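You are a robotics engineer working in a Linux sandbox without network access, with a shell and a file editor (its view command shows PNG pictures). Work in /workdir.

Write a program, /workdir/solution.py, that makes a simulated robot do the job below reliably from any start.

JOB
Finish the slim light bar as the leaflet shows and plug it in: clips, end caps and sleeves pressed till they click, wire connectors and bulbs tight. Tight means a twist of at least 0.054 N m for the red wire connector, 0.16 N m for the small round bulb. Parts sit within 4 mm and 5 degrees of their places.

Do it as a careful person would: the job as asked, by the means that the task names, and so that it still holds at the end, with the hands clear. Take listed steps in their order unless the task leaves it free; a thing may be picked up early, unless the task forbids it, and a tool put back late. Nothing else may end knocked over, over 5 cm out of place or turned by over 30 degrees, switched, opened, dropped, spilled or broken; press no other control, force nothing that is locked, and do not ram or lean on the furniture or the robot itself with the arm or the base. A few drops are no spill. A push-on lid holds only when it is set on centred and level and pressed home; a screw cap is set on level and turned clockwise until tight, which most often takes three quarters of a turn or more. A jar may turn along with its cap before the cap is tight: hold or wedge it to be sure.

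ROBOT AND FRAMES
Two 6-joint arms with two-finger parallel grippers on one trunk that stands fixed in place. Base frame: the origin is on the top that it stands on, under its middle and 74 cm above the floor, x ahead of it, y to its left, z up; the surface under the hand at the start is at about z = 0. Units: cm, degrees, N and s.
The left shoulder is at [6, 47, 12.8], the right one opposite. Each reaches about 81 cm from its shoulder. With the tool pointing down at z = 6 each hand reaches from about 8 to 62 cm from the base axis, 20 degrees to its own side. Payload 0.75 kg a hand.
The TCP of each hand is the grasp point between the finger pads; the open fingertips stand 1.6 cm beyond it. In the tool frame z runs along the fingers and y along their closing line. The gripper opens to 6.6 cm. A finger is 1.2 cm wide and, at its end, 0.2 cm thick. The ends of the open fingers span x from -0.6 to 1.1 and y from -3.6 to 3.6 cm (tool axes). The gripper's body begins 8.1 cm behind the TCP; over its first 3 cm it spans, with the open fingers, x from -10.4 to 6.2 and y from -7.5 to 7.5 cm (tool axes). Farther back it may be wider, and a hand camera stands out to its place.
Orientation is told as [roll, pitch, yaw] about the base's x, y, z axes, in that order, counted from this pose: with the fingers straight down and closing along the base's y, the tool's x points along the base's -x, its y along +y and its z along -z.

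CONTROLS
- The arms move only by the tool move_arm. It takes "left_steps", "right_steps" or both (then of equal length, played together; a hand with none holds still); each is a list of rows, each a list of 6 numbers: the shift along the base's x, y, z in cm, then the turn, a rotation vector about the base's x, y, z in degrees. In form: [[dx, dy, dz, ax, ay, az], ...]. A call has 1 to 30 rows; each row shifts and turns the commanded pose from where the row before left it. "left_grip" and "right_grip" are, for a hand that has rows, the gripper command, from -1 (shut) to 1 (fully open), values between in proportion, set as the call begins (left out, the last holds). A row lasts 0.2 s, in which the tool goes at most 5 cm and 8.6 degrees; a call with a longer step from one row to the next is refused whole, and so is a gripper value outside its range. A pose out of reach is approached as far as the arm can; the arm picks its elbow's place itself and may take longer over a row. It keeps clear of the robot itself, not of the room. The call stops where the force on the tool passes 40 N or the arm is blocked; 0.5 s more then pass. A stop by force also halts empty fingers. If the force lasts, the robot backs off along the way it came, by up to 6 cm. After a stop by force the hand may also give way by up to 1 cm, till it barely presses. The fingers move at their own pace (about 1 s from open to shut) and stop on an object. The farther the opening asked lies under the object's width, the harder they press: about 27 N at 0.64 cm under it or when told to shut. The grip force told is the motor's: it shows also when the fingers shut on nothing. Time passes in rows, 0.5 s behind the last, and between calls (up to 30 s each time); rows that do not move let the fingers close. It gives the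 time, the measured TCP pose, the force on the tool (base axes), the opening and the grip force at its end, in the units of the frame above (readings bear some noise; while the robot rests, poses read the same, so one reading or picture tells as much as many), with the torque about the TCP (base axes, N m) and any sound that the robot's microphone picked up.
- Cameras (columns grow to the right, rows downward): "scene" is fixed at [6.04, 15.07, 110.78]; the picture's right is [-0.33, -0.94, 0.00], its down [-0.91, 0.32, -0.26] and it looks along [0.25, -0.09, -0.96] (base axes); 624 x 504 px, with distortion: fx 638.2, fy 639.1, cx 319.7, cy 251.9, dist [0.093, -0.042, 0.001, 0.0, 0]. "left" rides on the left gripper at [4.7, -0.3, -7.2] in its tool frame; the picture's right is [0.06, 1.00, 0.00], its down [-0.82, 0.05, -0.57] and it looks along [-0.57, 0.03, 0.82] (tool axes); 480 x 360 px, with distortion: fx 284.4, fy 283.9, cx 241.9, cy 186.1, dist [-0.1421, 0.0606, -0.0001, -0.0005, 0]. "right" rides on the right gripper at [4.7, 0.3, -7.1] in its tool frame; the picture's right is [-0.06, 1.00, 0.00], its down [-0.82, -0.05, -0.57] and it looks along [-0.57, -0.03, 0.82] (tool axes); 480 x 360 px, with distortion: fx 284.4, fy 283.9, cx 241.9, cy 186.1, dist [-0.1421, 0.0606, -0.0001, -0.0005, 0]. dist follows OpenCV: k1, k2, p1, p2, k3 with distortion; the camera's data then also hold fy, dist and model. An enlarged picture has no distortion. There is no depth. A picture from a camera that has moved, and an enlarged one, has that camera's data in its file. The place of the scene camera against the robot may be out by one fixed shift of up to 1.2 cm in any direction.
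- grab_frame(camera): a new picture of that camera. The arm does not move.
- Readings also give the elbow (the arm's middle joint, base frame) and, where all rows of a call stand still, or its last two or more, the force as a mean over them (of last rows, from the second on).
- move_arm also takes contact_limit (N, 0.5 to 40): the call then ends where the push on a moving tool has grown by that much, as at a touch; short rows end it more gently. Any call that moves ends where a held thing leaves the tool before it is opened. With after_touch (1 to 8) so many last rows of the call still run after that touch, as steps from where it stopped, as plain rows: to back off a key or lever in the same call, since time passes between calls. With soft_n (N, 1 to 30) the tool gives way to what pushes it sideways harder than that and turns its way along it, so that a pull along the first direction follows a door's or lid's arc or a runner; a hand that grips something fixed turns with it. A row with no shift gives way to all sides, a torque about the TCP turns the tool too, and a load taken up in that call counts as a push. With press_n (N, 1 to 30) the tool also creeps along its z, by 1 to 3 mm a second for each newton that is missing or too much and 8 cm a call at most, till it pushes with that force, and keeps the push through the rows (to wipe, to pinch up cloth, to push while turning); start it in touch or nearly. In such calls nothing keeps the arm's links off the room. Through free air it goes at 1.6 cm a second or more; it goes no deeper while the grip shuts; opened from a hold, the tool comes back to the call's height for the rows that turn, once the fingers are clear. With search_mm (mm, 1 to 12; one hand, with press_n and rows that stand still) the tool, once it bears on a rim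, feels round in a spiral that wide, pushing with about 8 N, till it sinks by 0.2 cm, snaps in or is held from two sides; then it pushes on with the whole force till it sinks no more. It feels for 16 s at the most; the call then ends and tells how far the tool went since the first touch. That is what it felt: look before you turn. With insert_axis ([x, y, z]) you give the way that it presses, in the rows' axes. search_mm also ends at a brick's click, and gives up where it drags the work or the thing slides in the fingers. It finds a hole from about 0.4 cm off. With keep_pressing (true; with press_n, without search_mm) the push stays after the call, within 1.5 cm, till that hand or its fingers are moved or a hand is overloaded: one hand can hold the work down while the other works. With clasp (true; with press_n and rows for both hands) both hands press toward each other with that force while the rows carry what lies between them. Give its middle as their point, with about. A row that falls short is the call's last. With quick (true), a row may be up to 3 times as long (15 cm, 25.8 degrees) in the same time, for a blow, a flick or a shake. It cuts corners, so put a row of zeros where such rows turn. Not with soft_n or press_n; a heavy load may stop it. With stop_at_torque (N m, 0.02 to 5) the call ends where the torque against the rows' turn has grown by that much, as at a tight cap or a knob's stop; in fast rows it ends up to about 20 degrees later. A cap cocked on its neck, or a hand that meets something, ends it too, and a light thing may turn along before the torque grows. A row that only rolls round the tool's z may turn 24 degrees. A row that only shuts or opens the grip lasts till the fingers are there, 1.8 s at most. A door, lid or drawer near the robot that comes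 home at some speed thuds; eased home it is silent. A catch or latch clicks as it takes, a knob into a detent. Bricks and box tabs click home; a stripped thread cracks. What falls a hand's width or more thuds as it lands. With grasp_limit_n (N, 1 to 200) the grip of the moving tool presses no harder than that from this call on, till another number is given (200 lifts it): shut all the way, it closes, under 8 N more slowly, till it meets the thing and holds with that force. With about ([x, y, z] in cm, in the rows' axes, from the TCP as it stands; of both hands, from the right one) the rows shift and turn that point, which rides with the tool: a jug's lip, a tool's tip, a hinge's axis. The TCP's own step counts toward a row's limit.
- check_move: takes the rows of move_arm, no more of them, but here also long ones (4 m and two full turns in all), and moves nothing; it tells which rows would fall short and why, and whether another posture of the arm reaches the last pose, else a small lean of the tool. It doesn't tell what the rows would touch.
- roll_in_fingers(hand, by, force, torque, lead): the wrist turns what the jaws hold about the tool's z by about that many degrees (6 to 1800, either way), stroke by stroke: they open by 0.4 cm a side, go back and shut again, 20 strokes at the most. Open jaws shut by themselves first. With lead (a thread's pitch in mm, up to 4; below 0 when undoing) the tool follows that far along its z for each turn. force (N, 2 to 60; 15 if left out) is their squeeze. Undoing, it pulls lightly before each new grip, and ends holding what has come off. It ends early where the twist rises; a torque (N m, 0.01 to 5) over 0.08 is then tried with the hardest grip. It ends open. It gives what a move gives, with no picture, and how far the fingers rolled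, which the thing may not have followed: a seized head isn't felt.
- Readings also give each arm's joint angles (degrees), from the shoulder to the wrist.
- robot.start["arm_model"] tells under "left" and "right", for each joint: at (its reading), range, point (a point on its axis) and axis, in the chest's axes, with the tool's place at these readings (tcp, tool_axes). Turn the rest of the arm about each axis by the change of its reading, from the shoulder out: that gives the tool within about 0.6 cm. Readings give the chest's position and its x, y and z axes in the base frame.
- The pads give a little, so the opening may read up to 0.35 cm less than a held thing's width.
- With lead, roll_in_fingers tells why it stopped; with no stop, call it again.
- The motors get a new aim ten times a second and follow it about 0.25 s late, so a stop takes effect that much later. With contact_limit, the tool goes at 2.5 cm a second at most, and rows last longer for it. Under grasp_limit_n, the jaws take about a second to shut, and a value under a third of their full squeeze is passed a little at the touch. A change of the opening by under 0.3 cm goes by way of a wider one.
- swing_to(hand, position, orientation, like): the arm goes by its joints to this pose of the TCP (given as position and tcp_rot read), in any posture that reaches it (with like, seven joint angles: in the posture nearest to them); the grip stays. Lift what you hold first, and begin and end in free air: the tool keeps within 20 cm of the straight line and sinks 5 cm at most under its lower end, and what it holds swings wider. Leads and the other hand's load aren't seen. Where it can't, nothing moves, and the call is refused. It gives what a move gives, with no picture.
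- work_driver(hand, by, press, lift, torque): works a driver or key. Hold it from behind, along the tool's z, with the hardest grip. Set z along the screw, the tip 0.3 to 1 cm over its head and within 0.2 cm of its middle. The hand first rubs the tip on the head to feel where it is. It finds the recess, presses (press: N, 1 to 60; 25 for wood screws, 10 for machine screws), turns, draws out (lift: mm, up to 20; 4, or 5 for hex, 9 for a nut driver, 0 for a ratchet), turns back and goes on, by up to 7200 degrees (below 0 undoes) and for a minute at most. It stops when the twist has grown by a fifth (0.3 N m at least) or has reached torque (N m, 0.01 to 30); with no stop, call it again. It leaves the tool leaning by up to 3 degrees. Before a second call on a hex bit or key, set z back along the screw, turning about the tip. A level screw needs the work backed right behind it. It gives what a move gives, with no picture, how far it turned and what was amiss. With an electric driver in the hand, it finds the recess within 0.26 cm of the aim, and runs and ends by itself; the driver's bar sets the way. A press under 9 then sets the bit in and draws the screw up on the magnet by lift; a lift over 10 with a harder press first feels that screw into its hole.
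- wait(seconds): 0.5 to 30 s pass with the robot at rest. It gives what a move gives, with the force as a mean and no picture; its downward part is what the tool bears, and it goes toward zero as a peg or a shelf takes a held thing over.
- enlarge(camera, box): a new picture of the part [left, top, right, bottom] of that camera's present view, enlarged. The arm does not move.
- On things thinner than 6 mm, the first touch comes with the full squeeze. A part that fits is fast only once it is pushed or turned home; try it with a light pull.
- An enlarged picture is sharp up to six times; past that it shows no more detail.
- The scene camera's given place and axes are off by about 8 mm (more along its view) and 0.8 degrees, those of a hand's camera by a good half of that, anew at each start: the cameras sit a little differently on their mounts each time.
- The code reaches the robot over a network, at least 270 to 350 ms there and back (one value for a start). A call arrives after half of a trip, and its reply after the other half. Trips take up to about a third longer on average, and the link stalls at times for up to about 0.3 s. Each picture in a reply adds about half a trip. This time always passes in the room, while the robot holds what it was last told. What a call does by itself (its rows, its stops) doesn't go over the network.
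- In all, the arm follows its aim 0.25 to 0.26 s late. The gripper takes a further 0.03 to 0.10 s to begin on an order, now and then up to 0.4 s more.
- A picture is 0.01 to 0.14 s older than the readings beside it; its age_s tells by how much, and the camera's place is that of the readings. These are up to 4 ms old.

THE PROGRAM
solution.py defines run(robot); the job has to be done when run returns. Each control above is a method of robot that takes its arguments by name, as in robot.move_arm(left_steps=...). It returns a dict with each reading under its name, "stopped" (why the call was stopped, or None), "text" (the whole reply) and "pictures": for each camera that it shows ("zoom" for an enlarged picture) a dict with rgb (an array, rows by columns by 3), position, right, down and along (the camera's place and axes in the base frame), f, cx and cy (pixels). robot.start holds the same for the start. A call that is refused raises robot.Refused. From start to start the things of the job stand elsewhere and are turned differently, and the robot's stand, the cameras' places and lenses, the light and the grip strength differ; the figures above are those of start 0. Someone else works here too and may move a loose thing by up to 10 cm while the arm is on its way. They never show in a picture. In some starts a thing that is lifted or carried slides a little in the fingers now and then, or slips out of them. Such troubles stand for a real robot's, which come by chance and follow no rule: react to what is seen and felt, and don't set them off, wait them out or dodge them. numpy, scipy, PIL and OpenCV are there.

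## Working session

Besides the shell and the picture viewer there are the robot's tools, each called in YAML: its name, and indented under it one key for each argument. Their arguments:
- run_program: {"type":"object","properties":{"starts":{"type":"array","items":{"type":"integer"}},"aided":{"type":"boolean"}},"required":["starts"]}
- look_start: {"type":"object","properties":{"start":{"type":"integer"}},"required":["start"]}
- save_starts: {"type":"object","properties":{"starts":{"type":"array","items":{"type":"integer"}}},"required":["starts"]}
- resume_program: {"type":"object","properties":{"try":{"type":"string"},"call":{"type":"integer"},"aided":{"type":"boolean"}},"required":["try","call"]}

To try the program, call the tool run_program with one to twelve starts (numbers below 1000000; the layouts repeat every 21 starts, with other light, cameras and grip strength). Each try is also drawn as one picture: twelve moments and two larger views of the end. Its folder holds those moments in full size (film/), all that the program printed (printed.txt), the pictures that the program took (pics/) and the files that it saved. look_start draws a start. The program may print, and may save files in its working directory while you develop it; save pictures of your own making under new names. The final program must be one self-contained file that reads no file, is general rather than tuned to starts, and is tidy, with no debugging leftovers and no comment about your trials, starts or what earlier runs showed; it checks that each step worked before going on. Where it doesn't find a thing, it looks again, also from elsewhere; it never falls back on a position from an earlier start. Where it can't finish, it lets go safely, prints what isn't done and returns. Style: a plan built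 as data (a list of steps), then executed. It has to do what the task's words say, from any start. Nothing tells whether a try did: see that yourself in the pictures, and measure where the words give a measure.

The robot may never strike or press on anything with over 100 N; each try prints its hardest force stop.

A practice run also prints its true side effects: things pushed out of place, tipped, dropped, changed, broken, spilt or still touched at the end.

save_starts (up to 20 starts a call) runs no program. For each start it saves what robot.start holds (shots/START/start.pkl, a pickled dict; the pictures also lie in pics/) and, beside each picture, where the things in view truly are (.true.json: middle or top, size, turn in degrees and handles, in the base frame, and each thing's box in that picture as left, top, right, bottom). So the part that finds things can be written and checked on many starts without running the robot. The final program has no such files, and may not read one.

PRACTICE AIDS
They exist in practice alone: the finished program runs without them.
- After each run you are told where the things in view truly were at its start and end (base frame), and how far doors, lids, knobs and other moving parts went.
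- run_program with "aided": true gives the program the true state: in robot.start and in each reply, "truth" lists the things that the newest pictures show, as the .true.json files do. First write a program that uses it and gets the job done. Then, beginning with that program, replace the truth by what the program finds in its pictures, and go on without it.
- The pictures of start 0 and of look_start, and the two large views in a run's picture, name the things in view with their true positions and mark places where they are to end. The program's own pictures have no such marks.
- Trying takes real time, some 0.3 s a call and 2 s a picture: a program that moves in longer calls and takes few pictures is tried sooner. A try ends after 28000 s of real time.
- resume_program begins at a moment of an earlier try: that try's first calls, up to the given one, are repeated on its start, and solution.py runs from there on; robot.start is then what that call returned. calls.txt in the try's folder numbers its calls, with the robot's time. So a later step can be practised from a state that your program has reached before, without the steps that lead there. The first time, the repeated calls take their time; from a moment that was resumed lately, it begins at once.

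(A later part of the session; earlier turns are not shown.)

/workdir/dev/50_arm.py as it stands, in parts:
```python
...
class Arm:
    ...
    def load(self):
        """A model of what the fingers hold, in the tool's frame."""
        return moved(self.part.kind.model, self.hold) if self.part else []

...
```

```bash
cd /workdir; ls runs/069_start300/pics | tail -12; ls runs/069_start257/pics | wc -l; awk '{print $4}' runs/069_start257/calls.txt | sort | uniq -c; cat dev/sh.py; cat dev/res.py; cat dev/devrun.py
```

```text
796_right.json
796_right.png
798_right.json
798_right.png
800_right.json
800_right.png
802_right.json
802_right.png
804_right.json
804_right.png
806_right.json
806_right.png
538
    266 grab_frame
    577 move_arm
# usage: sh.py run [n|list of picture numbers] : contact sheet of the program's pictures
import sys,glob,cv2,numpy as np,os
from PIL import Image
d='/workdir/runs/'+sys.argv[1]+('/' if '/' in sys.argv[1] else '/pics/')
fs=sorted(glob.glob(d+'*.png')+glob.glob(d+'*.jpg'),key=lambda f:int(os.path.basename(f).split('_')[0]))
a=sys.argv[2:]
if len(a)==1 and a[0].startswith('-'): fs=fs[int(a[0]):]
elif a: fs=[f for f in fs if str(int(os.path.basename(f).split('_')[0])) in a]
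n=len(fs); cols=1 if n==1 else 2 if n<=4 else 3 if n<=9 else 4
sc=min(1500/cols/480,2.2); ims=[]
for f in fs:
    im=np.array(Image.open(f).convert('RGB')); im=(255*(im/255)**0.8).astype(np.uint8); k=min(sc*480/im.shape[1],sc*360/im.shape[0]); im=cv2.resize(im,None,fx=k,fy=k,interpolation=cv2.INTER_CUBIC)
    cv2.putText(im,os.path.basename(f),(4,16),0,0.5,(255,255,0),1,cv2.LINE_AA); ims.append(im)
h=max(i.shape[0] for i in ims);w=max(i.shape[1] for i in ims);W=np.zeros((h*((n+cols-1)//cols),w*cols,3),np.uint8)
for k,i in enumerate(ims): W[k//cols*h:k//cols*h+i.shape[0],k%cols*w:k%cols*w+i.shape[1]]=i
Image.fromarray(W).save('/workdir/pics/a.png')
RESUME=None


# ---- development harness
import pickle, time, os, copy, io, sys
np.set_printoptions(precision=2, suppress=True, linewidth=200)
DEV={}
def LOG(*a):
    r=DEV.get('robot')
    if not r: return print(*a)
    if 'f' not in DEV: DEV['f']=open('log.txt','w')
    print('%d %.0fs'%(r.n,r.t),*a,file=DEV['f'],flush=True)
def TRUTH(w,part,frame):
    r=DEV.get('robot')
    if not r or not r.truth: return ''
    if 'origin' not in DEV:
        p=[t for t in r.start['truth'] if 'plug' in t['name']]
        if not p: return ''
        DEV['origin']=np.array(p[0]['centre'][:2]+[0])+(12.2,31.4,0)
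    tt=[t for t in r.truth if part.kind.name in t['name'] and 'centre' in t]
    if not tt: return 'no truth'
    c=carry(frame,(0,0,part.kind.points[:,2].max()/2))+DEV['origin']
    t=min(tt,key=lambda t:length(c-t['centre']))
    return 'true-est %s yaw %.1f/%.1f tilt %.1f/%.1f'%(t['centre']-c,t.get('yaw',0),heading(frame[:,0]),t.get('tilt',0),angle_between(frame[:3,2],Z))
class Logged:
    def __init__(s, robot):
        s._r=robot; s.start=robot.start; s.Refused=robot.Refused; s.n=0; s.t=0; s.truth=robot.start.get('truth'); DEV['robot']=s
    def __getattr__(s, name):
        f=getattr(s._r,name)
        def call(**kw):
            if time.time()>DEV.get('limit',1e18): raise TimeoutError()
            r=f(**kw); s.n+=1; s.t=r.get('t',s.t)
            if 'truth' in r: s.truth=r['truth']
            if 'calls' not in DEV: DEV['calls']=open('calls.pkl','wb'); pickle.dump(('start',{},{k:v for k,v in s.start.items() if k not in('pictures','text')}),DEV['calls'])
            pickle.dump((name,kw,{k:v for k,v in r.items() if k not in('pictures','text')}),DEV['calls']); DEV['calls'].flush()
            odd={k:v for k,v in r.items() if not k.startswith(('left','right','chest')) and k not in('t','text','pictures','truth','taken') and v is not None}
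            odd={k:v for k,v in odd.items() if not k.startswith(('stops so','stopped in'))}
            if odd: LOG('      >>',name,odd)
            return r
        return call
SHARED={k.name:k for k in KINDS}
class P(pickle.Pickler):
    def persistent_id(s,o):
        if isinstance(o,Kind): return o.name
        if isinstance(o,Logged): return 'robot'
        if isinstance(o,Step) and o in PLAN: return 'step %d'%PLAN.index(o)
        if isinstance(o,type) and o.__name__ in globals() and globals()[o.__name__] is o: return 'class '+o.__name__
class U(pickle.Unpickler):
    def persistent_load(s,i): return DEV.get('robot') if i=='robot' else PLAN[int(i[5:])] if i.startswith('step ') else globals()[i[6:]] if i.startswith('class ') else SHARED[i]
def checkpoint(w,name):
    r=DEV['robot']
    with open('cp_%s.pkl'%name,'wb') as f: P(f).dump((w,r.n,DEV.get('origin')))
    LOG('checkpoint',name,'call',r.n)
def restore(path):
    w,n,o=U(open(path,'rb')).load(); r=DEV.get('robot')
    if o is not None: DEV['origin']=o
    if not hasattr(w,'fitted'):
        w.fitted={}; w.unheard=0
        for step in PLAN:
            for p in w.table.of(step.kind,'fitted'):
                if length((p.middle-step.place)[:2])<1: w.fitted[step]=p
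        w.finished=set(w.fitted)
        for a in w.arms: a.latches=0; a.clicked=False
        w.arms[0].latches=len(w.latching())
    if r:
        r.n=n
        for a in w.arms:
            if a.side+'_position' in r.start: a.take(r.start)
    return w
def PARTS(w):
    return ''.join('\n      %s %s %.2f %s'%(p.kind.name,p.middle,p.trust,TRUTH(w,p,p.frame)) for p in w.table.parts)
def SHOW(tag,pic,model,T,others=()):
    r=DEV.get('robot')
    if not r: return
    k=2 if tag=='bar' else 3; im=(255*(pic.rgb/255)**0.75).astype(np.uint8); im=cv2.resize(im,None,fx=k,fy=k,interpolation=cv2.INTER_CUBIC)
    o=Outline(pic,model,T,others,spacing=3); px=pic.project(carry(T,o.points))
    for u,v in px: cv2.circle(im,(int(((u+.5)*k-.5)*16),int(((v+.5)*k-.5)*16)),14,(0,255,0),-1,cv2.LINE_AA,4)
    if len(px):
        c=(px.min(0)+px.max(0))/2*k; h=max((px.max(0)-px.min(0)).max()*k/2+50,150); a=np.maximum(c-(h*1.33,h),0).astype(int); b=(c+(h*1.33,h)).astype(int); im=im[a[1]:b[1],a[0]:b[0]]
    os.makedirs('ov',exist_ok=True); cv2.imwrite('ov/%03d_%s.jpg'%(r.n,tag),im[...,::-1],[1,92])
def say(r):
    return ' | '.join(l for l in r['text'].split('\n') if not l.startswith(('left_','right_','chest','t:','left joints','right joints')))
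def near(name,y):
    return min([x for x in DEV['robot'].truth if name in x['name'] and 'centre' in x] or [dict(centre=[0,0,0],yaw=0)],key=lambda x:length(np.subtract(x['centre'][:2],(DEV['origin'][0],DEV['origin'][1]+y))))
def ROUTE(c):
    if not c.arm: return 'INF'
    out=[]; tot=c.cost
    while c:
        g=c.grasp.frame; out.append('%s%d%s'%(c.arm.side[0].upper(),angle_between(g[:3,2],-Z)+.5,'' if abs(g[2,0])<.01 else 'u' if g[2,0]>0 else 'd')); c=c.after
    return '%s(%.0f)'%('+'.join(out),tot)
def BEGIN(w,step,n):
    k=PLAN.index(step)
    if not n: checkpoint(w,str(k)); DEV['limit']=time.time()+(1500 if step.kind in (COVER,PLUG) else 1100)
    LOG('STEP',k,step.kind.name,np.array(step.place),'try',n,'real %.0f'%(time.time()-DEV['t0']))
def TRACE(e):
    import traceback
    return e if isinstance(e,Trouble) else traceback.format_exc()
```

```bash
cd /workdir; python3 - <<'E'
import json,glob,os
import numpy as np
for run in ['069_start257']:
    fs=sorted(glob.glob(f'runs/{run}/pics/*.json'),key=lambda f:int(os.path.basename(f).split('_')[0]))
    print(json.load(open(fs[5])))
    for f in fs:
        n=int(os.path.basename(f).split('_')[0])
        if 200<n<560:
            j=json.load(open(f)); print(os.path.basename(f), np.round(j['position'],1), end=' ; ')
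E
echo; sed -n 215,520p runs/069_start257/calls.txt | awk '{printf "%s:%s%s ", $1,$2,substr($4,1,1)}'
cd dev; python3 sh.py 069_start300 -12; cp ../pics/a.png ../pics/b.png
```

```text
{'position': [35.28, -23.78, 41.16], 'right': [0.0581, 0.9983, 0.0024], 'down': [0.8165, -0.0489, 0.5752], 'along': [0.5743, -0.0315, -0.818], 'f': 284.4, 'cx': 241.9, 'cy': 186.1, 'fy': 283.9, 'dist': [-0.1421, 0.0606, -0.0001, -0.0005, 0], 'model': 'radial', 'age_s': 0.027}
201_left.json [10.4 12.4 11.2] ; 203_left.json [10.1 12.4 10.5] ; 205_left.json [10.  12.4  9.6] ; 212_right.json [10.4  3.4 17. ] ; 214_right.json [10.4  3.1 11.3] ; 219_right.json [10.4  3.4 11.1] ; 221_right.json [ 33.2 -16.9  15.1] ; 223_right.json [ 33.1 -16.7  14. ] ; 226_right.json [ 33.2 -16.8  13.2] ; 228_right.json [ 33.2 -16.8  12.6] ; 230_right.json [ 33.2 -16.8  12.1] ; 232_right.json [ 33.2 -16.8  12. ] ; 237_right.json [ 40.6 -11.5  16.9] ; 240_right.json [ 40.5 -11.5  15. ] ; 263_right.json [ 31.1 -14.   15.8] ; 267_left.json [34.6 30.2 18.8] ; 269_left.json [34.7 30.2 14.3] ; 274_left.json [34.6 30.4 14. ] ; 276_left.json [31.5 22.9 15.4] ; 278_left.json [31.5 22.5 14.4] ; 280_left.json [31.6 22.5 13.6] ; 283_left.json [31.5 22.6 13. ] ; 285_left.json [31.6 22.6 12.3] ; 295_right.json [ 60.1 -34.4  17.8] ; 298_right.json [ 59.7 -34.1  13.1] ; 303_right.json [ 58.9 -34.2  12.2] ; 306_right.json [ 31.4 -25.   15.7] ; 308_right.json [ 30.9 -25.1  14. ] ; 310_right.json [ 30.8 -25.1  13.4] ; 312_right.json [ 30.9 -25.3  12.8] ; 315_right.json [ 30.9 -25.2  12.2] ; 317_right.json [ 30.8 -25.2  12. ] ; 319_right.json [ 30.9 -25.2  12. ] ; 327_right.json [ 31.8 -27.4  18.9] ; 329_right.json [ 31.8 -27.4  16.1] ; 336_left.json [32.1 25.  19.2] ; 338_left.json [32.1 24.8 16.1] ; 344_right.json [ 35.2 -27.3  17.4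] ; 346_right.json [ 35.3 -27.   14.3] ; 353_left.json [32.4 37.6 37.9] ; 355_left.json [34.6 27.  32.4] ; 357_left.json [29.7 33.4 35.8] ; 360_left.json [32.9 23.6 35.4] ; 362_left.json [33.2 29.7 31.9] ; 364_left.json [30.6 23.6 37.3] ; 369_right.json [ 33.  -36.8  37.7] ; 371_right.json [ 34.7 -26.   31.9] ; 373_right.json [ 29.8 -32.6  35.5] ; 376_right.json [ 32.5 -23.1  35.2] ; 378_right.json [ 33.  -29.5  31.7] ; 380_right.json [ 30.1 -23.1  37.3] ; 383_right.json [16.2 -5.3 18.2] ; 385_right.json [15.7 -4.8 13.4] ; 390_right.json [16.3 -5.  12.5] ; 392_right.json [35.2 -5.9 18.6] ; 394_right.json [35.3 -6.  17.1] ; 396_right.json [35.4 -6.  16.4] ; 398_right.json [35.6 -5.8 15.2] ; 400_right.json [35.6 -5.8 15.2] ; 403_right.json [35.6 -5.9 13.4] ; 405_right.json [35.2 -5.9 13.4] ; 408_right.json [35.  -5.9 13.5] ; 410_right.json [35.1 -5.9 13.6] ; 413_right.json [35.2 -5.8 14. ] ; 415_right.json [34.6 -5.8 14.1] ; 417_right.json [34.1 -5.9 15.2] ; 419_right.json [33.9 -4.9 19.6] ; 425_left.json [36.  39.4 36.8] ; 427_left.json [32.  41.8 34.8] ; 429_left.json [33.  27.6 36.8] ; 432_left.json [32.4 32.5 38. ] ; 434_left.json [31.3 30.7 34.7] ; 436_left.json [26.6 35.8 38.8] ; 440_right.json [ 36.9 -38.7  36.4] ; 442_right.json [ 32.6 -40.7  34.2] ; 444_right.json [ 33.1 -26.5  36.6] ; 446_right.json [ 32.6 -31.9  37.6] ; 448_right.json [ 31.4 -30.2  34.5] ; 450_right.json [ 26.9 -35.2  38.7] ; 455_left.json [33.7 39.5 38.3] ; 457_left.json [31.3 29.1 34. ] ; 459_left.json [27.9 28.1 36.8] ; 462_left.json [29.8 31.6 37.6] ; 464_left.json [37.7 19.1 33.9] ; 466_left.json [36.1 21.6 38.3] ; 470_right.json [ 34.5 -38.9  38. ] ; 473_right.json [ 31.6 -28.1  33.5] ; 475_right.json [ 28.3 -26.9  36.3] ; 478_right.json [ 29.8 -31.2  37.2] ; 480_right.json [ 37.3 -18.2  33.8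] ; 482_right.json [ 36.3 -21.2  37.7] ; 484_right.json [36.1 -5.8 20.8] ; 486_right.json [35.8 -5.7 16.5] ; 491_right.json [35.7 -5.7 15.5] ; 493_right.json [35.3 -5.6 17.6] ; 495_right.json [35.4 -5.6 16.7] ; 498_right.json [35.4 -5.8 15.9] ; 500_right.json [35.3 -5.8 15. ] ; 502_right.json [35.3 -5.8 15. ] ; 506_right.json [ 44.3 -17.8  18.3] ; 508_right.json [ 44.5 -17.9  13. ] ; 513_right.json [ 44.5 -18.   13.3] ; 515_right.json [17.1 -4.1 11.6] ; 517_right.json [16.9 -4.  10.3] ; 519_right.json [17.1 -4.   9.6] ; 526_left.json [14.7  1.2 17.3] ; 528_left.json [14.8  1.2 11.7] ; 533_left.json [14.7  1.5 12.4] ; 535_left.json [33.8 20.  19.8] ; 537_left.json [33.6 20.  18.6] ; 539_left.json [33.6 19.7 17.8] ; 541_left.json [33.7 19.6 17.1] ; 543_left.json [33.6 19.6 16.8] ; 545_left.json [33.7 19.6 16.5] ; 548_left.json [33.5 19.7 16.1] ; 550_left.json [33.6 19.7 15.7] ; 552_left.json [33.6 19.7 15.5] ; 554_left.json [33.6 19.7 15.5] ; 
215:523.9m 216:527.5m 217:529.4m 218:531.0m 219:535.5m 220:536.9m 221:538.5m 222:540.5m 223:541.9m 224:543.2m 225:545.5m 226:545.8g 227:552.8m 228:556.6m 229:556.9g 230:559.8m 231:560.2g 232:563.3m 233:566.1m 234:567.5m 235:569.6m 236:569.9g 237:574.0m 238:574.3g 239:576.9m 240:577.2g 241:579.5m 242:579.9g 243:582.6m 244:583.0g 245:585.8m 246:586.1g 247:588.7m 248:589.8m 249:592.1m 250:594.1m 251:595.4m 252:597.6m 253:602.5m 254:609.3m 255:610.8m 256:611.1g 257:613.8m 258:614.1g 259:616.6m 260:619.7m 261:620.9m 262:623.3m 263:623.7g 264:631.5m 265:633.7m 266:634.0g 267:637.0m 268:637.4g 269:639.8m 270:640.1g 271:643.0m 272:643.4g 273:646.3m 274:646.5g 275:649.0m 276:649.3g 277:652.0m 278:652.4g 279:655.2m 280:656.2m 281:658.5m 282:659.7m 283:661.0m 284:663.2m 285:666.5m 286:666.8g 287:670.5m 288:670.8g 289:673.4m 290:676.0m 291:678.6m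 292:682.5m 293:686.5m 294:686.8g 295:690.2m 296:690.5g 297:692.9m 298:695.3m 299:698.0m 300:702.1m 301:707.6m 302:708.0g 303:711.7m 304:712.0g 305:714.3m 306:717.0m 307:719.6m 308:725.3m 309:729.7m 310:730.1g 311:733.3m 312:733.6g 313:737.2m 314:737.6g 315:744.8m 316:746.0m 317:746.3g 318:749.9m 319:750.2g 320:753.0m 321:753.4g 322:760.6m 323:763.5m 324:767.7m 325:768.0g 326:771.3m 327:771.6g 328:775.2m 329:775.6g 330:782.8m 331:784.0m 332:784.3g 333:787.9m 334:788.2g 335:791.0m 336:791.3g 337:801.6m 338:802.0g 339:805.0m 340:805.4g 341:808.0m 342:811.0m 343:812.8m 344:814.8m 345:815.2g 346:820.5m 347:820.9g 348:824.1m 349:824.4g 350:826.8m 351:827.2g 352:830.4m 353:830.8g 354:832.4m 355:832.7g 356:836.4m 357:838.1m 358:838.5g 359:841.5m 360:841.9g 361:845.5m 362:845.8g 363:847.5m 364:847.9g 365:850.7m 366:852.4m 367:852.7g 368:855.7m 369:856.0g 370:859.5m 371:859.9g 372:864.2m 373:864.6g 374:866.3m 375:867.6m 376:869.8m 377:875.3m 378:879.6m 379:879.9g 380:883.2m 381:883.5g 382:886.9m 383:887.2g 384:894.4m 385:894.8g 386:898.0m 387:898.4g 388:901.5m 389:901.8g 390:909.0m 391:911.8m 392:916.1m 393:916.4g 394:919.7m 395:920.0g 396:923.4m 397:923.7g 398:931.1m 399:931.4g 400:934.5m 401:934.9g 402:937.9m 403:938.2g 404:947.5m 405:950.4m 406:955.0m 407:955.2g 408:958.4m 409:958.7g 410:961.9m 411:962.2g 412:969.4m 413:970.8m 414:971.2g 415:974.8m 416:975.1g 417:978.8m 418:979.1g 419:986.4m 420:989.7m 421:994.4m 422:994.7g 423:997.9m 424:998.3g 425:1001.5m 426:1001.8g 427:1009.0m 428:1010.5m 429:1010.8g 430:1014.5m 431:1014.8g 432:1018.5m 433:1018.9g 434:1027.3m 435:1027.6g 436:1030.8m 437:1031.1g 438:1034.4m 439:1037.3m 440:1039.0m 441:1041.0m 442:1041.3g 443:1045.1m 444:1045.4g 445:1047.8m 446:1048.2g 447:1050.7m 448:1051.1g 449:1054.7m 450:1055.0g 451:1056.6m 452:1057.0g 453:1059.0m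 454:1061.2m 455:1074.6m 456:1074.9g 457:1077.8m 458:1078.1g 459:1081.4m 460:1084.1m 461:1085.8m 462:1087.9m 463:1088.2g 464:1095.0m 465:1095.3g 466:1098.3m 467:1098.6g 468:1101.1m 469:1101.4g 470:1104.6m 471:1105.9m 472:1108.2m 473:1122.2m 474:1128.1m 475:1128.4g 476:1131.3m 477:1131.7g 478:1134.6m 479:1137.3m 480:1139.1m 481:1141.1m 482:1141.4g 483:1148.0m 484:1148.3g 485:1151.0m 486:1151.3g 487:1153.7m 488:1154.1g 489:1157.0m 490:1157.3g 491:1160.1m 492:1160.4g 493:1163.4m 494:1163.7g 495:1166.5m 496:1166.8g 497:1169.7m 498:1170.1g 499:1172.9m 500:1173.2g 501:1175.7m 502:1176.0g 503:1178.7m 504:1179.7m 505:1182.1m 506:1183.8m 507:1185.4m 508:1187.6m 509:1194.9m 510:1198.9m 511:1199.2g 512:1202.2m 513:1202.5g 514:1205.3m 515:1208.0m 516:1210.0m 517:1212.2m 518:1212.6g 519:1218.3m 520:1218.7g 
```

View /workdir/pics/b.png

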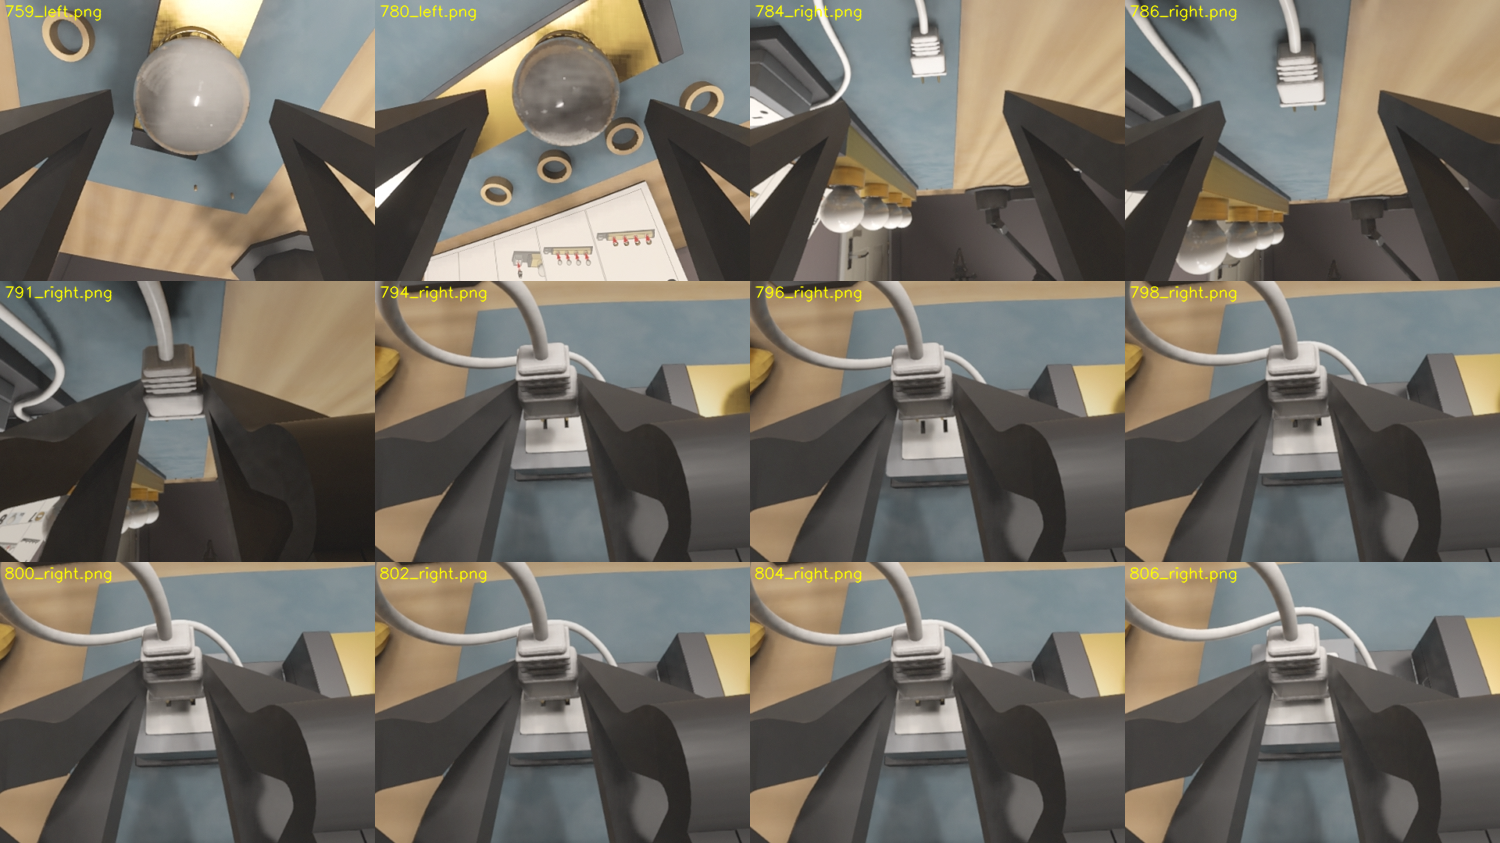

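```bash
cd /workdir; python3 - <<'E'
import json,glob,os
import numpy as np
for run in ['069_start257']:
    fs=sorted(glob.glob(f'runs/{run}/pics/*.json'),key=lambda f:int(os.path.basename(f).split('_')[0]))
    for f in fs:
        n=int(os.path.basename(f).split('_')[0])
        if n>=556 or 40<n<=200:
            j=json.load(open(f)); print(os.path.basename(f)[:-5], np.round(j['position'],1), end=' ; ')
E
cd dev; python3 sh.py 069_start257 285 312 319 327 329 336 338 344 346 403 410 502; cp ../pics/a.png ../pics/b.png; grep -n "PLAN" -A22 ../solution.py | sed -n 1,60p
```

```text
043_left [35.6 36.1 25.1] ; 047_left [28.8 23.4 25. ] ; 050_left [26.2 33.5 18.2] ; 052_left [25.5 33.1 12.2] ; 058_left [25.9 33.  13.4] ; 061_left [36.   4.  14.5] ; 063_left [36.   3.9 13.3] ; 065_left [36.1  3.9 12.6] ; 068_left [36.   3.9 12.2] ; 070_left [36.  4. 12.] ; 085_left [33.8 31.8 18.5] ; 087_left [33.6 31.8 12.7] ; 093_left [33.7 31.7 13.6] ; 095_left [ 9.6 11.6 11.9] ; 098_left [ 9.2 11.9 10.7] ; 100_left [ 9.1 11.8 10. ] ; 107_right [ 6.8  6.1 17. ] ; 109_right [ 7.1  5.7 10.9] ; 115_right [ 7.1  5.7 11.9] ; 119_right [ 35.4 -27.5  14.5] ; 121_right [ 35.3 -27.3  13.2] ; 123_right [ 35.3 -27.3  12.6] ; 125_right [ 35.3 -27.3  12.2] ; 128_right [ 35.3 -27.3  11.8] ; 138_left [14.3 31.6 17.1] ; 140_left [14.2 31.9 12.3] ; 146_left [14.3 31.7 12.2] ; 148_left [33.9 14.  15.9] ; 150_left [33.7 14.  14.5] ; 152_left [33.7 14.1 13.6] ; 155_left [33.8 14.  13. ] ; 157_left [33.8 14.1 12.6] ; 163_left [37.1  5.7 16.5] ; 165_left [37.1  5.6 15.1] ; 187_left [33.5 14.2 16.3] ; 190_left [44.7 41.  17. ] ; 192_left [44.9 41.  12.4] ; 197_left [44.8 41.  12.2] ; 563_right [ 39.6 -35.6  16.4] ; 565_right [ 40.5 -34.6  11.3] ; 570_right [ 41.1 -34.   11.9] ; 572_right [32.2 -0.9 18.2] ;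 574_right [32.3 -0.9 16.5] ; 576_right [32.2 -1.  15.5] ; 578_right [32.2 -0.8 15. ] ; 581_right [32.3 -0.9 14.4] ; 583_right [32.3 -0.9 13.9] ; 585_right [32.2 -1.  13.5] ; 593_right [ 41.6 -25.2  18.2] ; 595_right [ 41.8 -25.2  12.8] ; 600_right [ 41.6 -24.9  13.2] ; 602_right [ 33.3 -10.6  19.2] ; 604_right [ 33.3 -10.8  18.3] ; 606_right [ 33.2 -10.8  17.2] ; 608_right [ 33.1 -10.8  16.7] ; 610_right [ 33.2 -10.8  16.1] ; 612_right [ 33.2 -10.8  15.7] ; 614_right [ 33.2 -10.8  15. ] ; 623_right [ 45.3 -12.4  17.8] ; 625_right [ 45.3 -12.3  12.1] ; 630_right [ 45.2 -12.   13.2] ; 632_right [ 31.9 -22.   19.1] ; 634_right [ 31.9 -22.   18.1] ; 636_right [ 31.8 -22.1  17.2] ; 638_right [ 31.9 -22.   16.6] ; 640_right [ 31.8 -22.   16.1] ; 642_right [ 32.  -21.9  15.4] ; 650_right [39.  -5.4 19.1] ; 652_right [39.4 -4.9 16.2] ; 658_right [40.7 -3.5 14.3] ; 660_right [ 30.8 -23.1  21.1] ; 662_right [ 30.9 -23.1  20.3] ; 664_right [ 31.1 -23.   19.3] ; 666_right [ 31.  -23.   18.6] ; 668_right [ 31.2 -23.   18.1] ; 670_right [ 31.3 -22.9  17.8] ; 672_right [ 31.2 -22.8  17.6] ; 674_right [ 31.2 -22.8  17.6] ; 676_right [ 31.2 -23.   17.5] ; 681_right [ 40.5 -17.8  23.4] ; 683_right [ 40.4 -17.9  21.7] ; 704_right [ 33.  -22.4  21.9] ; 707_left [38.6 16.7 18.1] ; 709_left [39.2 15.7 16. ] ; 714_left [40.6 14.1 14. ] ; 716_left [32.7 -1.1 20.5] ; 718_left [32.6 -1.  19.4] ; 720_left [32.5 -1.  18.6] ; 722_left [32.7 -1.1 18. ] ; 724_left [32.5 -0.8 17.3] ; 727_left [32.4 -0.8 16.7] ; 729_left [32.4 -0.7 16.1] ; 735_right [40.2 -5.6 23.6] ; 737_right [40.4 -5.6 21.2] ; 758_right [ 33.6 -11.3  21.6] ; 761_left [44.3 30.5 18.4] ; 763_left [45.3 29.7 15.5] ; 768_left [46.5 28.9 14. ] ; 770_left [31.2  9.1 20.9] ; 772_left [31.2  9.3 19.8] ; 774_left [31.2  9.3 19. ] ; 776_left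 [31.3  9.4 18.5] ; 778_left [31.3  9.3 17.8] ; 780_left [31.3  9.5 17.2] ; 782_left [31.2  9.4 16.9] ; 787_left [37.  -0.2 23.2] ; 789_left [36.9 -0.1 21.7] ; 810_left [32.4  7.3 22.3] ; 812_left [55.6 26.4 15.2] ; 814_left [56.9 25.9 13.5] ; 819_left [60.1 25.  11.6] ; 821_left [30.7 21.1 19.4] ; 823_left [30.5 21.4 18.3] ; 825_left [30.4 21.4 17.5] ; 827_left [30.4 21.4 17. ] ; 829_left [30.4 21.4 16.7] ; 831_left [30.3 21.6 16.1] ; 833_left [30.2 21.5 15.8] ; 835_left [30.2 21.6 15.3] ; 837_left [30.1 21.6 15.2] ; 839_left [30.2 21.5 15.1] ; 845_left [37.4 11.7 23.3] ; 847_left [37.4 11.4 21.6] ; 867_left [32.  18.3 22.4] ; 871_right [ 25.1 -46.5  11.4] ; 873_right [ 22.8 -43.4   7.9] ; 878_right [ 22.7 -42.1   8.1] ; 882_right [ 39.6 -32.7  18.9] ; 884_right [ 39.7 -32.6  17.9] ; 886_right [ 39.7 -32.6  17. ] ; 888_right [ 39.9 -32.3  16.6] ; 890_right [ 39.8 -32.5  16.3] ; 892_right [ 39.8 -32.5  16.2] ; 894_right [ 39.8 -32.5  15.7] ; 896_right [ 39.8 -32.6  15.6] ; 1365:PLAN = [*(Step(CLIP, (0, y, PLATE_TOP), 0.45, FIRM, clicks=True) for y in SEATS),
1366-        *(Step(CONNECTOR, (0, y, 3.4), 0.85, LIGHT, thread=Thread(0.2, 735, 20, 0.054)) for y in WIRES),
1367-        *(Step(CAP, (0, y, PLATE_TOP), 1.0, FIRM, clicks=True) for y in ENDS),
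1368-        Step(COVER, (0, 0, PLINTH_TOP), 3.84),
1369-        *(Step(SLEEVE, (0, y, 5.7), 2.2, FIRM, clicks=True) for y in SOCKETS),
1370-        *(Step(BULB, (0, y, 6.2), 1.7, LIGHT, thread=Thread(0.36, 715, 16, 0.16)) for y in SOCKETS[::-1]),
1371-        Step(PLUG, tuple(OUTLET - 1.6 * Z), 1.6, FIRM, clicks=True)]
1372-
1373-
1374-# ---------------------------------------------------------------- looking and getting about
1375-
1376-BAR = placed(BOARD + FRAME + CHANNEL)
1377-VIEWS = [(44, 32, 34, 60), (40, 32, 30, 30), (40, 24, 34, 0),
1378-         (36, 20, 34, -135), (36, 20, 30, -165), (32, 24, 34, -180)]
1379-PARK, REST = (20, 45, 24, 0), (21, 24, 32, 0)
1380-
1381-
1382-def view_pose(arm, x, y, z, yaw):
1383-    """A pose with the fingers down, in the robot's base; mirrored for the right arm."""
1384-    return pose((x, arm.sign * y, z), turn_z(arm.sign * yaw) @ DOWN)
1385-
1386-
1387-class Observer:
--
1978:        worker.execute(PLAN)
1979-    except Trouble as trouble:
1980-        print(f"Stopped: {trouble}.")
1981-    worker.withdraw()
1982:    for step in worker.undone(PLAN):
1983-        print(f"Not done: {step}.")
1984-    if worker.unheard > 0:
1985-        print("Not done: a latch let go and was not heard to take again.")
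1986:    elif not worker.undone(PLAN):
1987-        print("The light bar is assembled and plugged in.")
```

View /workdir/pics/b.png

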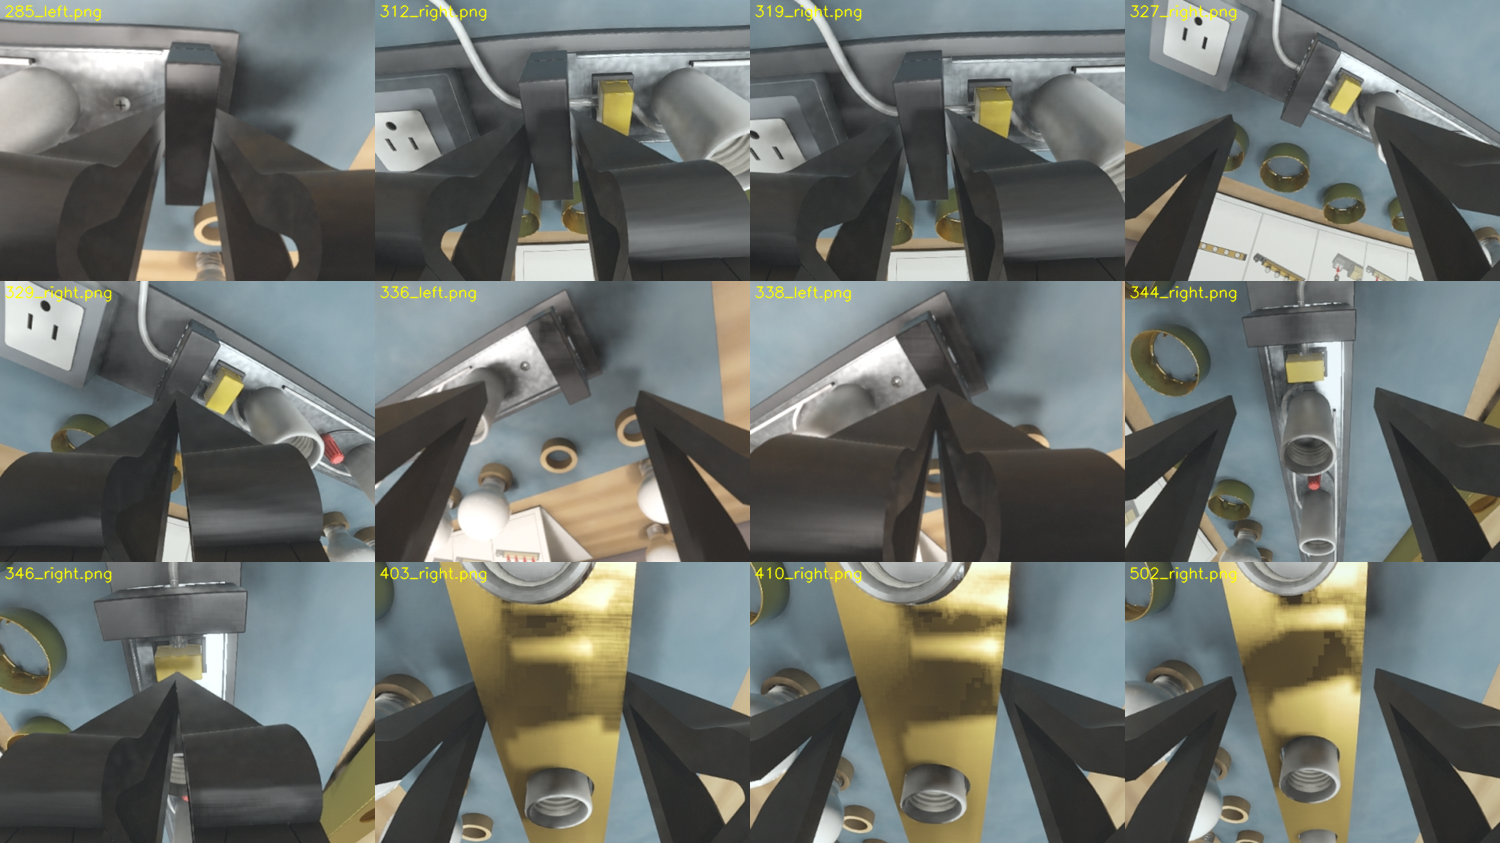

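```bash
cd /workdir; grep -n "def put_down" -A32 solution.py; grep -n "def release" -A22 solution.py; grep -n "def take_stock" -A24 solution.py; grep -n "^def covers" -A8 solution.py; grep -n "^class Stop" -A60 solution.py; grep -n "^class Relief" -A45 solution.py; grep -n "def model" -A10 solution.py; grep -n "def poise" -A30 solution.py; grep -n "def feel" -A28 solution.py; cd dev; python3 sh.py 069_start257 396 398 400 403 405 408 413 415 417 419 444 484; cp ../pics/a.png ../pics/b.png
```

```text
1656:    def put_down(self, arm, goals):
1657-        goal = self.poise(arm, goals, 0.5)
1658-        arm.push(shifted(goal, -0.1 * Z) @ inverse(arm.hold), 1)
1659-        self.release(arm, "loose", shifted(arm.held, (goal - arm.held)[2, 3] * Z))
1660-
1661-    def take(self, part, plan):
1662-        part.frame = plan.start
1663-        self.pick(plan.arm, part, plan.grasp)
1664-        self.feel(plan.arm)
1665-        plan.arm.shunned.pop()
1666-
1667-    def put_aside(self, part):
1668-        """Takes a part to a clear spot, after a close look at how it lies."""
1669-        kind, others, spot = part.kind, self.table.model([part]), part.middle * (1, 1, 0)
1670-        pictures, relief = self.look_around(spot), Relief(others)
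1671-        part.frame = self.table.identify(kind, pictures, others[1:], spot, enough=1).frame
1672-        ends = [(Stop(relief, spins(kind, kind.resting(*spot, yaw, rest))), None) for spot, rest, yaw
1673-                in product(self.stations(kind, relief), range(len(kind.rests)), range(0, 360, 45))]
1674-        plan = best_carry(self.arms, kind, Stop(relief, spins(kind, part.frame)), ends)
1675-        if plan.arm:
1676-            self.take(part, plan)
1677-            self.put_down(plan.arm, [frame for stop, _ in ends for frame in stop.frames])
1678-            part.state = "lost"  # it is found anew when its turn comes
1679-        else:
1680-            self.draw_out(part)
1681-
1682-    def in_the_way(self, kind, frame, margin):
1683-        """The loose parts of other kinds that, however they lie, may come this near to a part in this pose."""
1684-        room = Relief(moved(kind.model, frame))
1685-        return [part for part in self.table.parts if part.state == "loose" and part.kind not in (kind, COVER)
1686-                and room.height(part.middle, part.kind.radius + margin)]
1687-
1688-    def make_way(self, part, step):
1647:    def release(self, arm, state, frame=None):
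1648-        part = arm.part
1649-        part.frame, part.state, arm.part = arm.held if frame is None else frame, state, None
1650-        self.let_go(arm)
1651-
1652-    def let_go(self, arm):
1653-        arm.grip(min(arm.gap + 1.2, Arm.OPEN))
1654-        arm.follow(arm.line(within_reach(arm, backed(arm.tool, 4), 20)))
1655-
1656-    def put_down(self, arm, goals):
1657-        goal = self.poise(arm, goals, 0.5)
1658-        arm.push(shifted(goal, -0.1 * Z) @ inverse(arm.hold), 1)
1659-        self.release(arm, "loose", shifted(arm.held, (goal - arm.held)[2, 3] * Z))
1660-
1661-    def take(self, part, plan):
1662-        part.frame = plan.start
1663-        self.pick(plan.arm, part, plan.grasp)
1664-        self.feel(plan.arm)
1665-        plan.arm.shunned.pop()
1666-
1667-    def put_aside(self, part):
1668-        """Takes a part to a clear spot, after a close look at how it lies."""
1669-        kind, others, spot = part.kind, self.table.model([part]), part.middle * (1, 1, 0)
1532:    def take_stock(self):
1533-        """Checks that the loose parts are still where they were, and looks for those that are not."""
1534-        pictures = self.look_over()
1535-        for kind in KINDS:
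1536-            for part in self.table.of(kind, "loose"):
1537-                others = self.table.model([part])[1:]
1538-                views = best_views(pictures, kind, part.middle, others)
1539-                if views and self.table.judge(kind, views, others, part.frame).trust < 0.3:
1540-                    part.state = "lost"
1541-        for kind in KINDS:
1542-            self.seek(kind)
1543-
1544-
1545-# ---------------------------------------------------------------- handling the parts
1546-
1547-def covers(frame):
1548-    """Whether a cover in this pose is down on the bar."""
1549-    rise = carry(frame, COVER.points)[:, 2].max() - COVER.points[:, 2].max() - PLINTH_TOP
1550-    return abs(rise) < 0.45 and length(frame[:2, 3]) < 1
1551-
1552-
1553-class Worker(Observer):
1554-    def __init__(self, robot):
1555-        super().__init__(robot)
1556-        self.fitted = {}  # for each step that was begun, its part
1547:def covers(frame):
1548-    """Whether a cover in this pose is down on the bar."""
1549-    rise = carry(frame, COVER.points)[:, 2].max() - COVER.points[:, 2].max() - PLINTH_TOP
1550-    return abs(rise) < 0.45 and length(frame[:2, 3]) < 1
1551-
1552-
1553-class Worker(Observer):
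1554-    def __init__(self, robot):
1555-        super().__init__(robot)
1273:class Stop:
1274-    """Poses that will all do for a part, with room for the hand to rise from them."""
1275-
1276-    def __init__(self, relief, frames, rise=3):
1277-        self.relief, self.frames, self.rise = relief, frames, rise
1278-        self.known = {}
1279-
1280-    def easiest(self, arm, grasp):
1281-        """The pose that the hand holds most easily: (effort, pose)."""
1282-        if (arm, grasp) not in self.known:
1283-            efforts = [effort(arm, self.relief, frame @ grasp.frame, grasp.opening, self.rise) for frame in self.frames]
1284-            self.known[arm, grasp] = min(efforts), self.frames[np.argmin(efforts)]
1285-        return self.known[arm, grasp]
1286-
1287-
1288-@dataclass
1289-class Carry:
1290-    """One arm takes a part from one pose to another, and the carry after it takes it on from there."""
1291-    cost: float  # of the whole way on
1292-    arm: Arm = None
1293-    grasp: Grasp = None
1294-    start: np.ndarray = None
1295-    end: np.ndarray = None
1296-    after: "Carry" = None
1297-
1298-
1299-def best_carry(arms, kind, start, onward, limit=60):
1300-    """The cheapest way from a stop by one of the others, each given with the carry that leads on from it."""
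1301-    best = Carry(limit)
1302-    for grasp, arm, (stop, after) in product(grasps(kind), arms, onward):
1303-        cost = grasp.cost + (after.cost + 4 if after else 0)
1304-        if cost < best.cost:
1305-            taking, first = start.easiest(arm, grasp)
1306-            if cost + taking < best.cost:
1307-                giving, last = stop.easiest(arm, grasp)
1308-                if cost + taking + giving < best.cost:
1309-                    best = Carry(cost + taking + giving, arm, grasp, first, last, after)
1310-    return best
1311-
1312-
1313-def eased(start, end, linkage):
1314-    """Joint readings from one posture to another, gathering and losing speed gently."""
1315-    distance = length(linkage.tool(end)[:3, 3] - linkage.tool(start)[:3, 3])
1316-    count = int(max(np.abs(end - start).max() / 5.2, distance / 3)) + 2
1317-    return [start + (end - start) * (0.5 - 0.5 * math.cos(math.pi * k / count)) for k in range(1, count + 1)]
1318-
1319-
1320-def way_to(arm, relief, goal):
1321-    """Joint readings that take the hand to the goal, rising as far as the things between need."""
1322-    start, points, best = arm.tool, arm.points(), (math.inf, None)
1323-
1324-    def lack(path, margin, room):
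1325-        return max([0] + [room - relief.headroom(carry(arm.calibration.tool(q), points), margin) for q in path])
1326-    low = min(start[2, 3], goal[2, 3])
1327-    for height in [-math.inf, *np.arange(low + 2, low + 24, 2)]:
1328-        a, b = (end if height <= end[2, 3] else within_reach(arm, shifted(end, (height - end[2, 3]) * Z))
1329-                for end in (start, goal))
1330-        middle = eased(arm.joints(a), arm.joints(b), arm.linkage)
1331-        ends = [arm.line(a, 2.5) if a is not start else [], arm.line(goal, 2.5, b) if b is not goal else []]
1332-        want = (lack(middle, 2, 1.5) + lack(ends[0][1:], 0.3, -0.5) + lack(ends[1], 0.3, -0.5)
1333-                + max(0, *(0.2 - arm.linkage.clearance(q) for q in middle)))
1000:class Relief:
1001-    """The height of things on the table, and the same widened by some margins."""
1002-    CELL, CORNER, SHAPE = 0.2, np.array([-60, -80]), (600, 800)
1003-
1004-    def __init__(self, model):
1005-        self.maps = {0: np.zeros(self.SHAPE, np.float32)}
1006-        bodies = [carry(frame, solid.corners) for solid, frame in model if isinstance(solid, Solid)]
1007-        for corners in sorted(bodies, key=lambda corners: corners[:, 2].max()):
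1008-            cells = ((corners[:, 1::-1] - self.CORNER[::-1]) / self.CELL).round().astype(np.int32)
1009-            cv2.fillConvexPoly(self.maps[0], cv2.convexHull(cells), float(corners[:, 2].max()))
1010-
1011-    def height(self, points, margin=0):
1012-        if margin not in self.maps:
1013-            self.maps[margin] = cv2.dilate(self.maps[0], disc(margin / self.CELL))
1014-        cells = ((points[..., :2] - self.CORNER) / self.CELL).round().astype(int).clip(0, np.subtract(self.SHAPE, 1))
1015-        return self.maps[margin][cells[..., 0], cells[..., 1]]
1016-
1017-    def headroom(self, points, margin=0):
1018-        return float((points[..., 2] - self.height(points, margin)).min())
1019-
1020-
1021-class Table:
1022-    """All that is known to stand on the table, in the bar's frame."""
1023-    CELL = 0.4
1024-
1025-    def __init__(self, base, shoulders):
1026-        self.base = base  # the robot's base
1027-        feet = [Round(x, y, z, radius, weight=0) for x, y, _ in shoulders
1028-                for z, radius in (((0, 2.5), 11.5), ((0, 16), 8.5))]
1029-        self.robot = placed(feet + [Round(0, 0, (0, 8), 6, weight=0), Round(0, 0, (0, 90), 3, weight=0)], base)
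1030-        self.fixtures = []  # a model of the leaflet and of heaps
1031-        self.parts = []
1032-        self.floors = Relief(placed([BOARD[0], FRAME[0]]))
1033-        self.ledge = Relief(placed([FRAME[0], *CHANNEL]))
1034-        xs, ys = np.arange(-4, 76, self.CELL), np.arange(-62, 62, self.CELL)
1035-        self.grid = np.dstack(np.meshgrid(xs, ys, indexing="ij")) + base[:2, 3]
1036-        self.ground = self.floors.height(self.grid)
1037-        self.clutter = np.zeros(self.ground.shape, bool)
1038-
1039-    def of(self, kind, state):
1040-        return [part for part in self.parts if part.kind is kind and part.state == state]
1041-
1042-    def missing(self, kind):
1043-        return kind.count - sum(part.kind is kind for part in self.parts)
1044-
1045-    def things(self, without=()):
992:    def model(self):
993-        return moved(self.kind.model, self.frame)
994-
995-
996-def disc(radius):
997-    return cv2.getStructuringElement(cv2.MORPH_ELLIPSE, (2 * round(radius) + 1,) * 2)
998-
999-
1000-class Relief:
1001-    """The height of things on the table, and the same widened by some margins."""
1002-    CELL, CORNER, SHAPE = 0.2, np.array([-60, -80]), (600, 800)
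--
1050:    def model(self, without=()):
1051-        return placed(BOARD + FRAME + CHANNEL) + self.things(without)
1052-
1053-    def find_leaflet(self, pictures):
1054-        sights = [(picture, picture.camera) for picture in pictures]
1055-        fits = [fit_model(sights, LEAFLET, pose((19, y, 0)), np.diag([1.2, 2.5, 0.01, 0.01, 0.3, 2]), count=1)
1056-                for y in range(-16, 17, 8)]
1057-        self.fixtures += placed(LEAFLET_ROOM, max(fits, key=lambda fit: fit.quality).frame)
1058-
1059-    def vote(self, pictures, colour, level, others=()):
1060-        """For each cell of the table, how far the pictures agree on this colour at this height over it."""
1632:    def poise(self, arm, goals, height):
1633-        """Brings the held part to stand so high over the easiest of these poses, and gives that pose."""
1634-        relief, opening = Relief(self.table.model()), Grasp(inverse(arm.hold), arm.gap).opening
1635-        costs = [effort(arm, relief, goal @ inverse(arm.hold), opening, height + 0.5, spare=0)
1636-                 + math.radians(length(step_to(goal, arm.held)[3:])) * arm.part.kind.radius / 40 for goal in goals]
1637-        goal = goals[np.argmin(costs)]
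1638-        if min(costs) == math.inf:
1639-            raise Trouble(f"the {arm.part.kind.name} lies badly in the fingers")
1640-        self.travel(arm, shifted(goal, (height + 2) * Z) @ inverse(arm.hold))
1641-        for extra in (0.8, 0):
1642-            self.feel(arm)
1643-            arm.follow(arm.line(shifted(goal, (height + extra) * Z) @ inverse(arm.hold), 0.5))
1644-        self.feel(arm)
1645-        return goal
1646-
1647-    def release(self, arm, state, frame=None):
1648-        part = arm.part
1649-        part.frame, part.state, arm.part = arm.held if frame is None else frame, state, None
1650-        self.let_go(arm)
1651-
1652-    def let_go(self, arm):
1653-        arm.grip(min(arm.gap + 1.2, Arm.OPEN))
1654-        arm.follow(arm.line(within_reach(arm, backed(arm.tool, 4), 20)))
1655-
1656-    def put_down(self, arm, goals):
1657-        goal = self.poise(arm, goals, 0.5)
1658-        arm.push(shifted(goal, -0.1 * Z) @ inverse(arm.hold), 1)
1659-        self.release(arm, "loose", shifted(arm.held, (goal - arm.held)[2, 3] * Z))
1660-
1661-    def take(self, part, plan):
1662-        part.frame = plan.start
1474:    def feel(self, arm):
1475-        """Measures how the held part lies in the fingers, where it may have slid or turned."""
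1476-        picture, kind, mount = self.observe(arm), arm.part.kind, arm.calibration.mount()
1477-        picture.screens = moved(fingers(arm.gap), inverse(mount))
1478-        around = moved(self.table.model(), inverse(arm.tool))
1479-
1480-        def fitted(guess, spread, count):
1481-            return fit_model([(picture, mount)], kind.model, guess, adjoint(inverse(guess)) @ np.diag(spread),
1482-                             around, count=count)
1483-        slight = (0.12, 0.04, 0.12, 1, 2, 1)
1484-        fit = fitted(arm.hold, slight, 2 if arm.clearness == 1 else 0)
1485-        if fit.quality < arm.clearness - 0.07:
1486-            wide = fitted(arm.hold, (0.5, 0.05, 0.5, 2, 10, 2), 3)
1487-            if wide.quality > fit.quality + 0.1 and wide.support > 0.9 * fit.support:
1488-                fit = fitted(wide.frame, slight, 0)
1489-        if fit.extent > 12:  # else it is hidden, and taken to lie as before
1490-            if fit.quality < 0.3:
1491-                raise Trouble(f"the {kind.name} is not seen in the fingers")
1492-            arm.hold, arm.clearness = fit.frame, fit.quality
1493-
1494-    def look_around(self, place):
1495-        """Pictures of a place from a few sides."""
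1496-        relief, pictures = Relief(self.table.model()), []
1497-        views = [(arm, pose(place, turn_z(yaw) @ turn_y(lean) @ DOWN) @ pose((3.6, 0, -18)))
1498-                 for arm in self.arms for yaw in range(0, 360, 30) for lean in (-30, -15, 0, 15, 30)]
1499-        costs = [effort(arm, relief, shifted(tool, -3 * Z), Arm.OPEN, 4) for arm, tool in views]
1500-        arm = views[np.argmin(costs)][0]
1501-        for index in np.argsort(costs):
1502-            eye = (views[index][1] @ arm.calibration.mount())[:3, 3]
```

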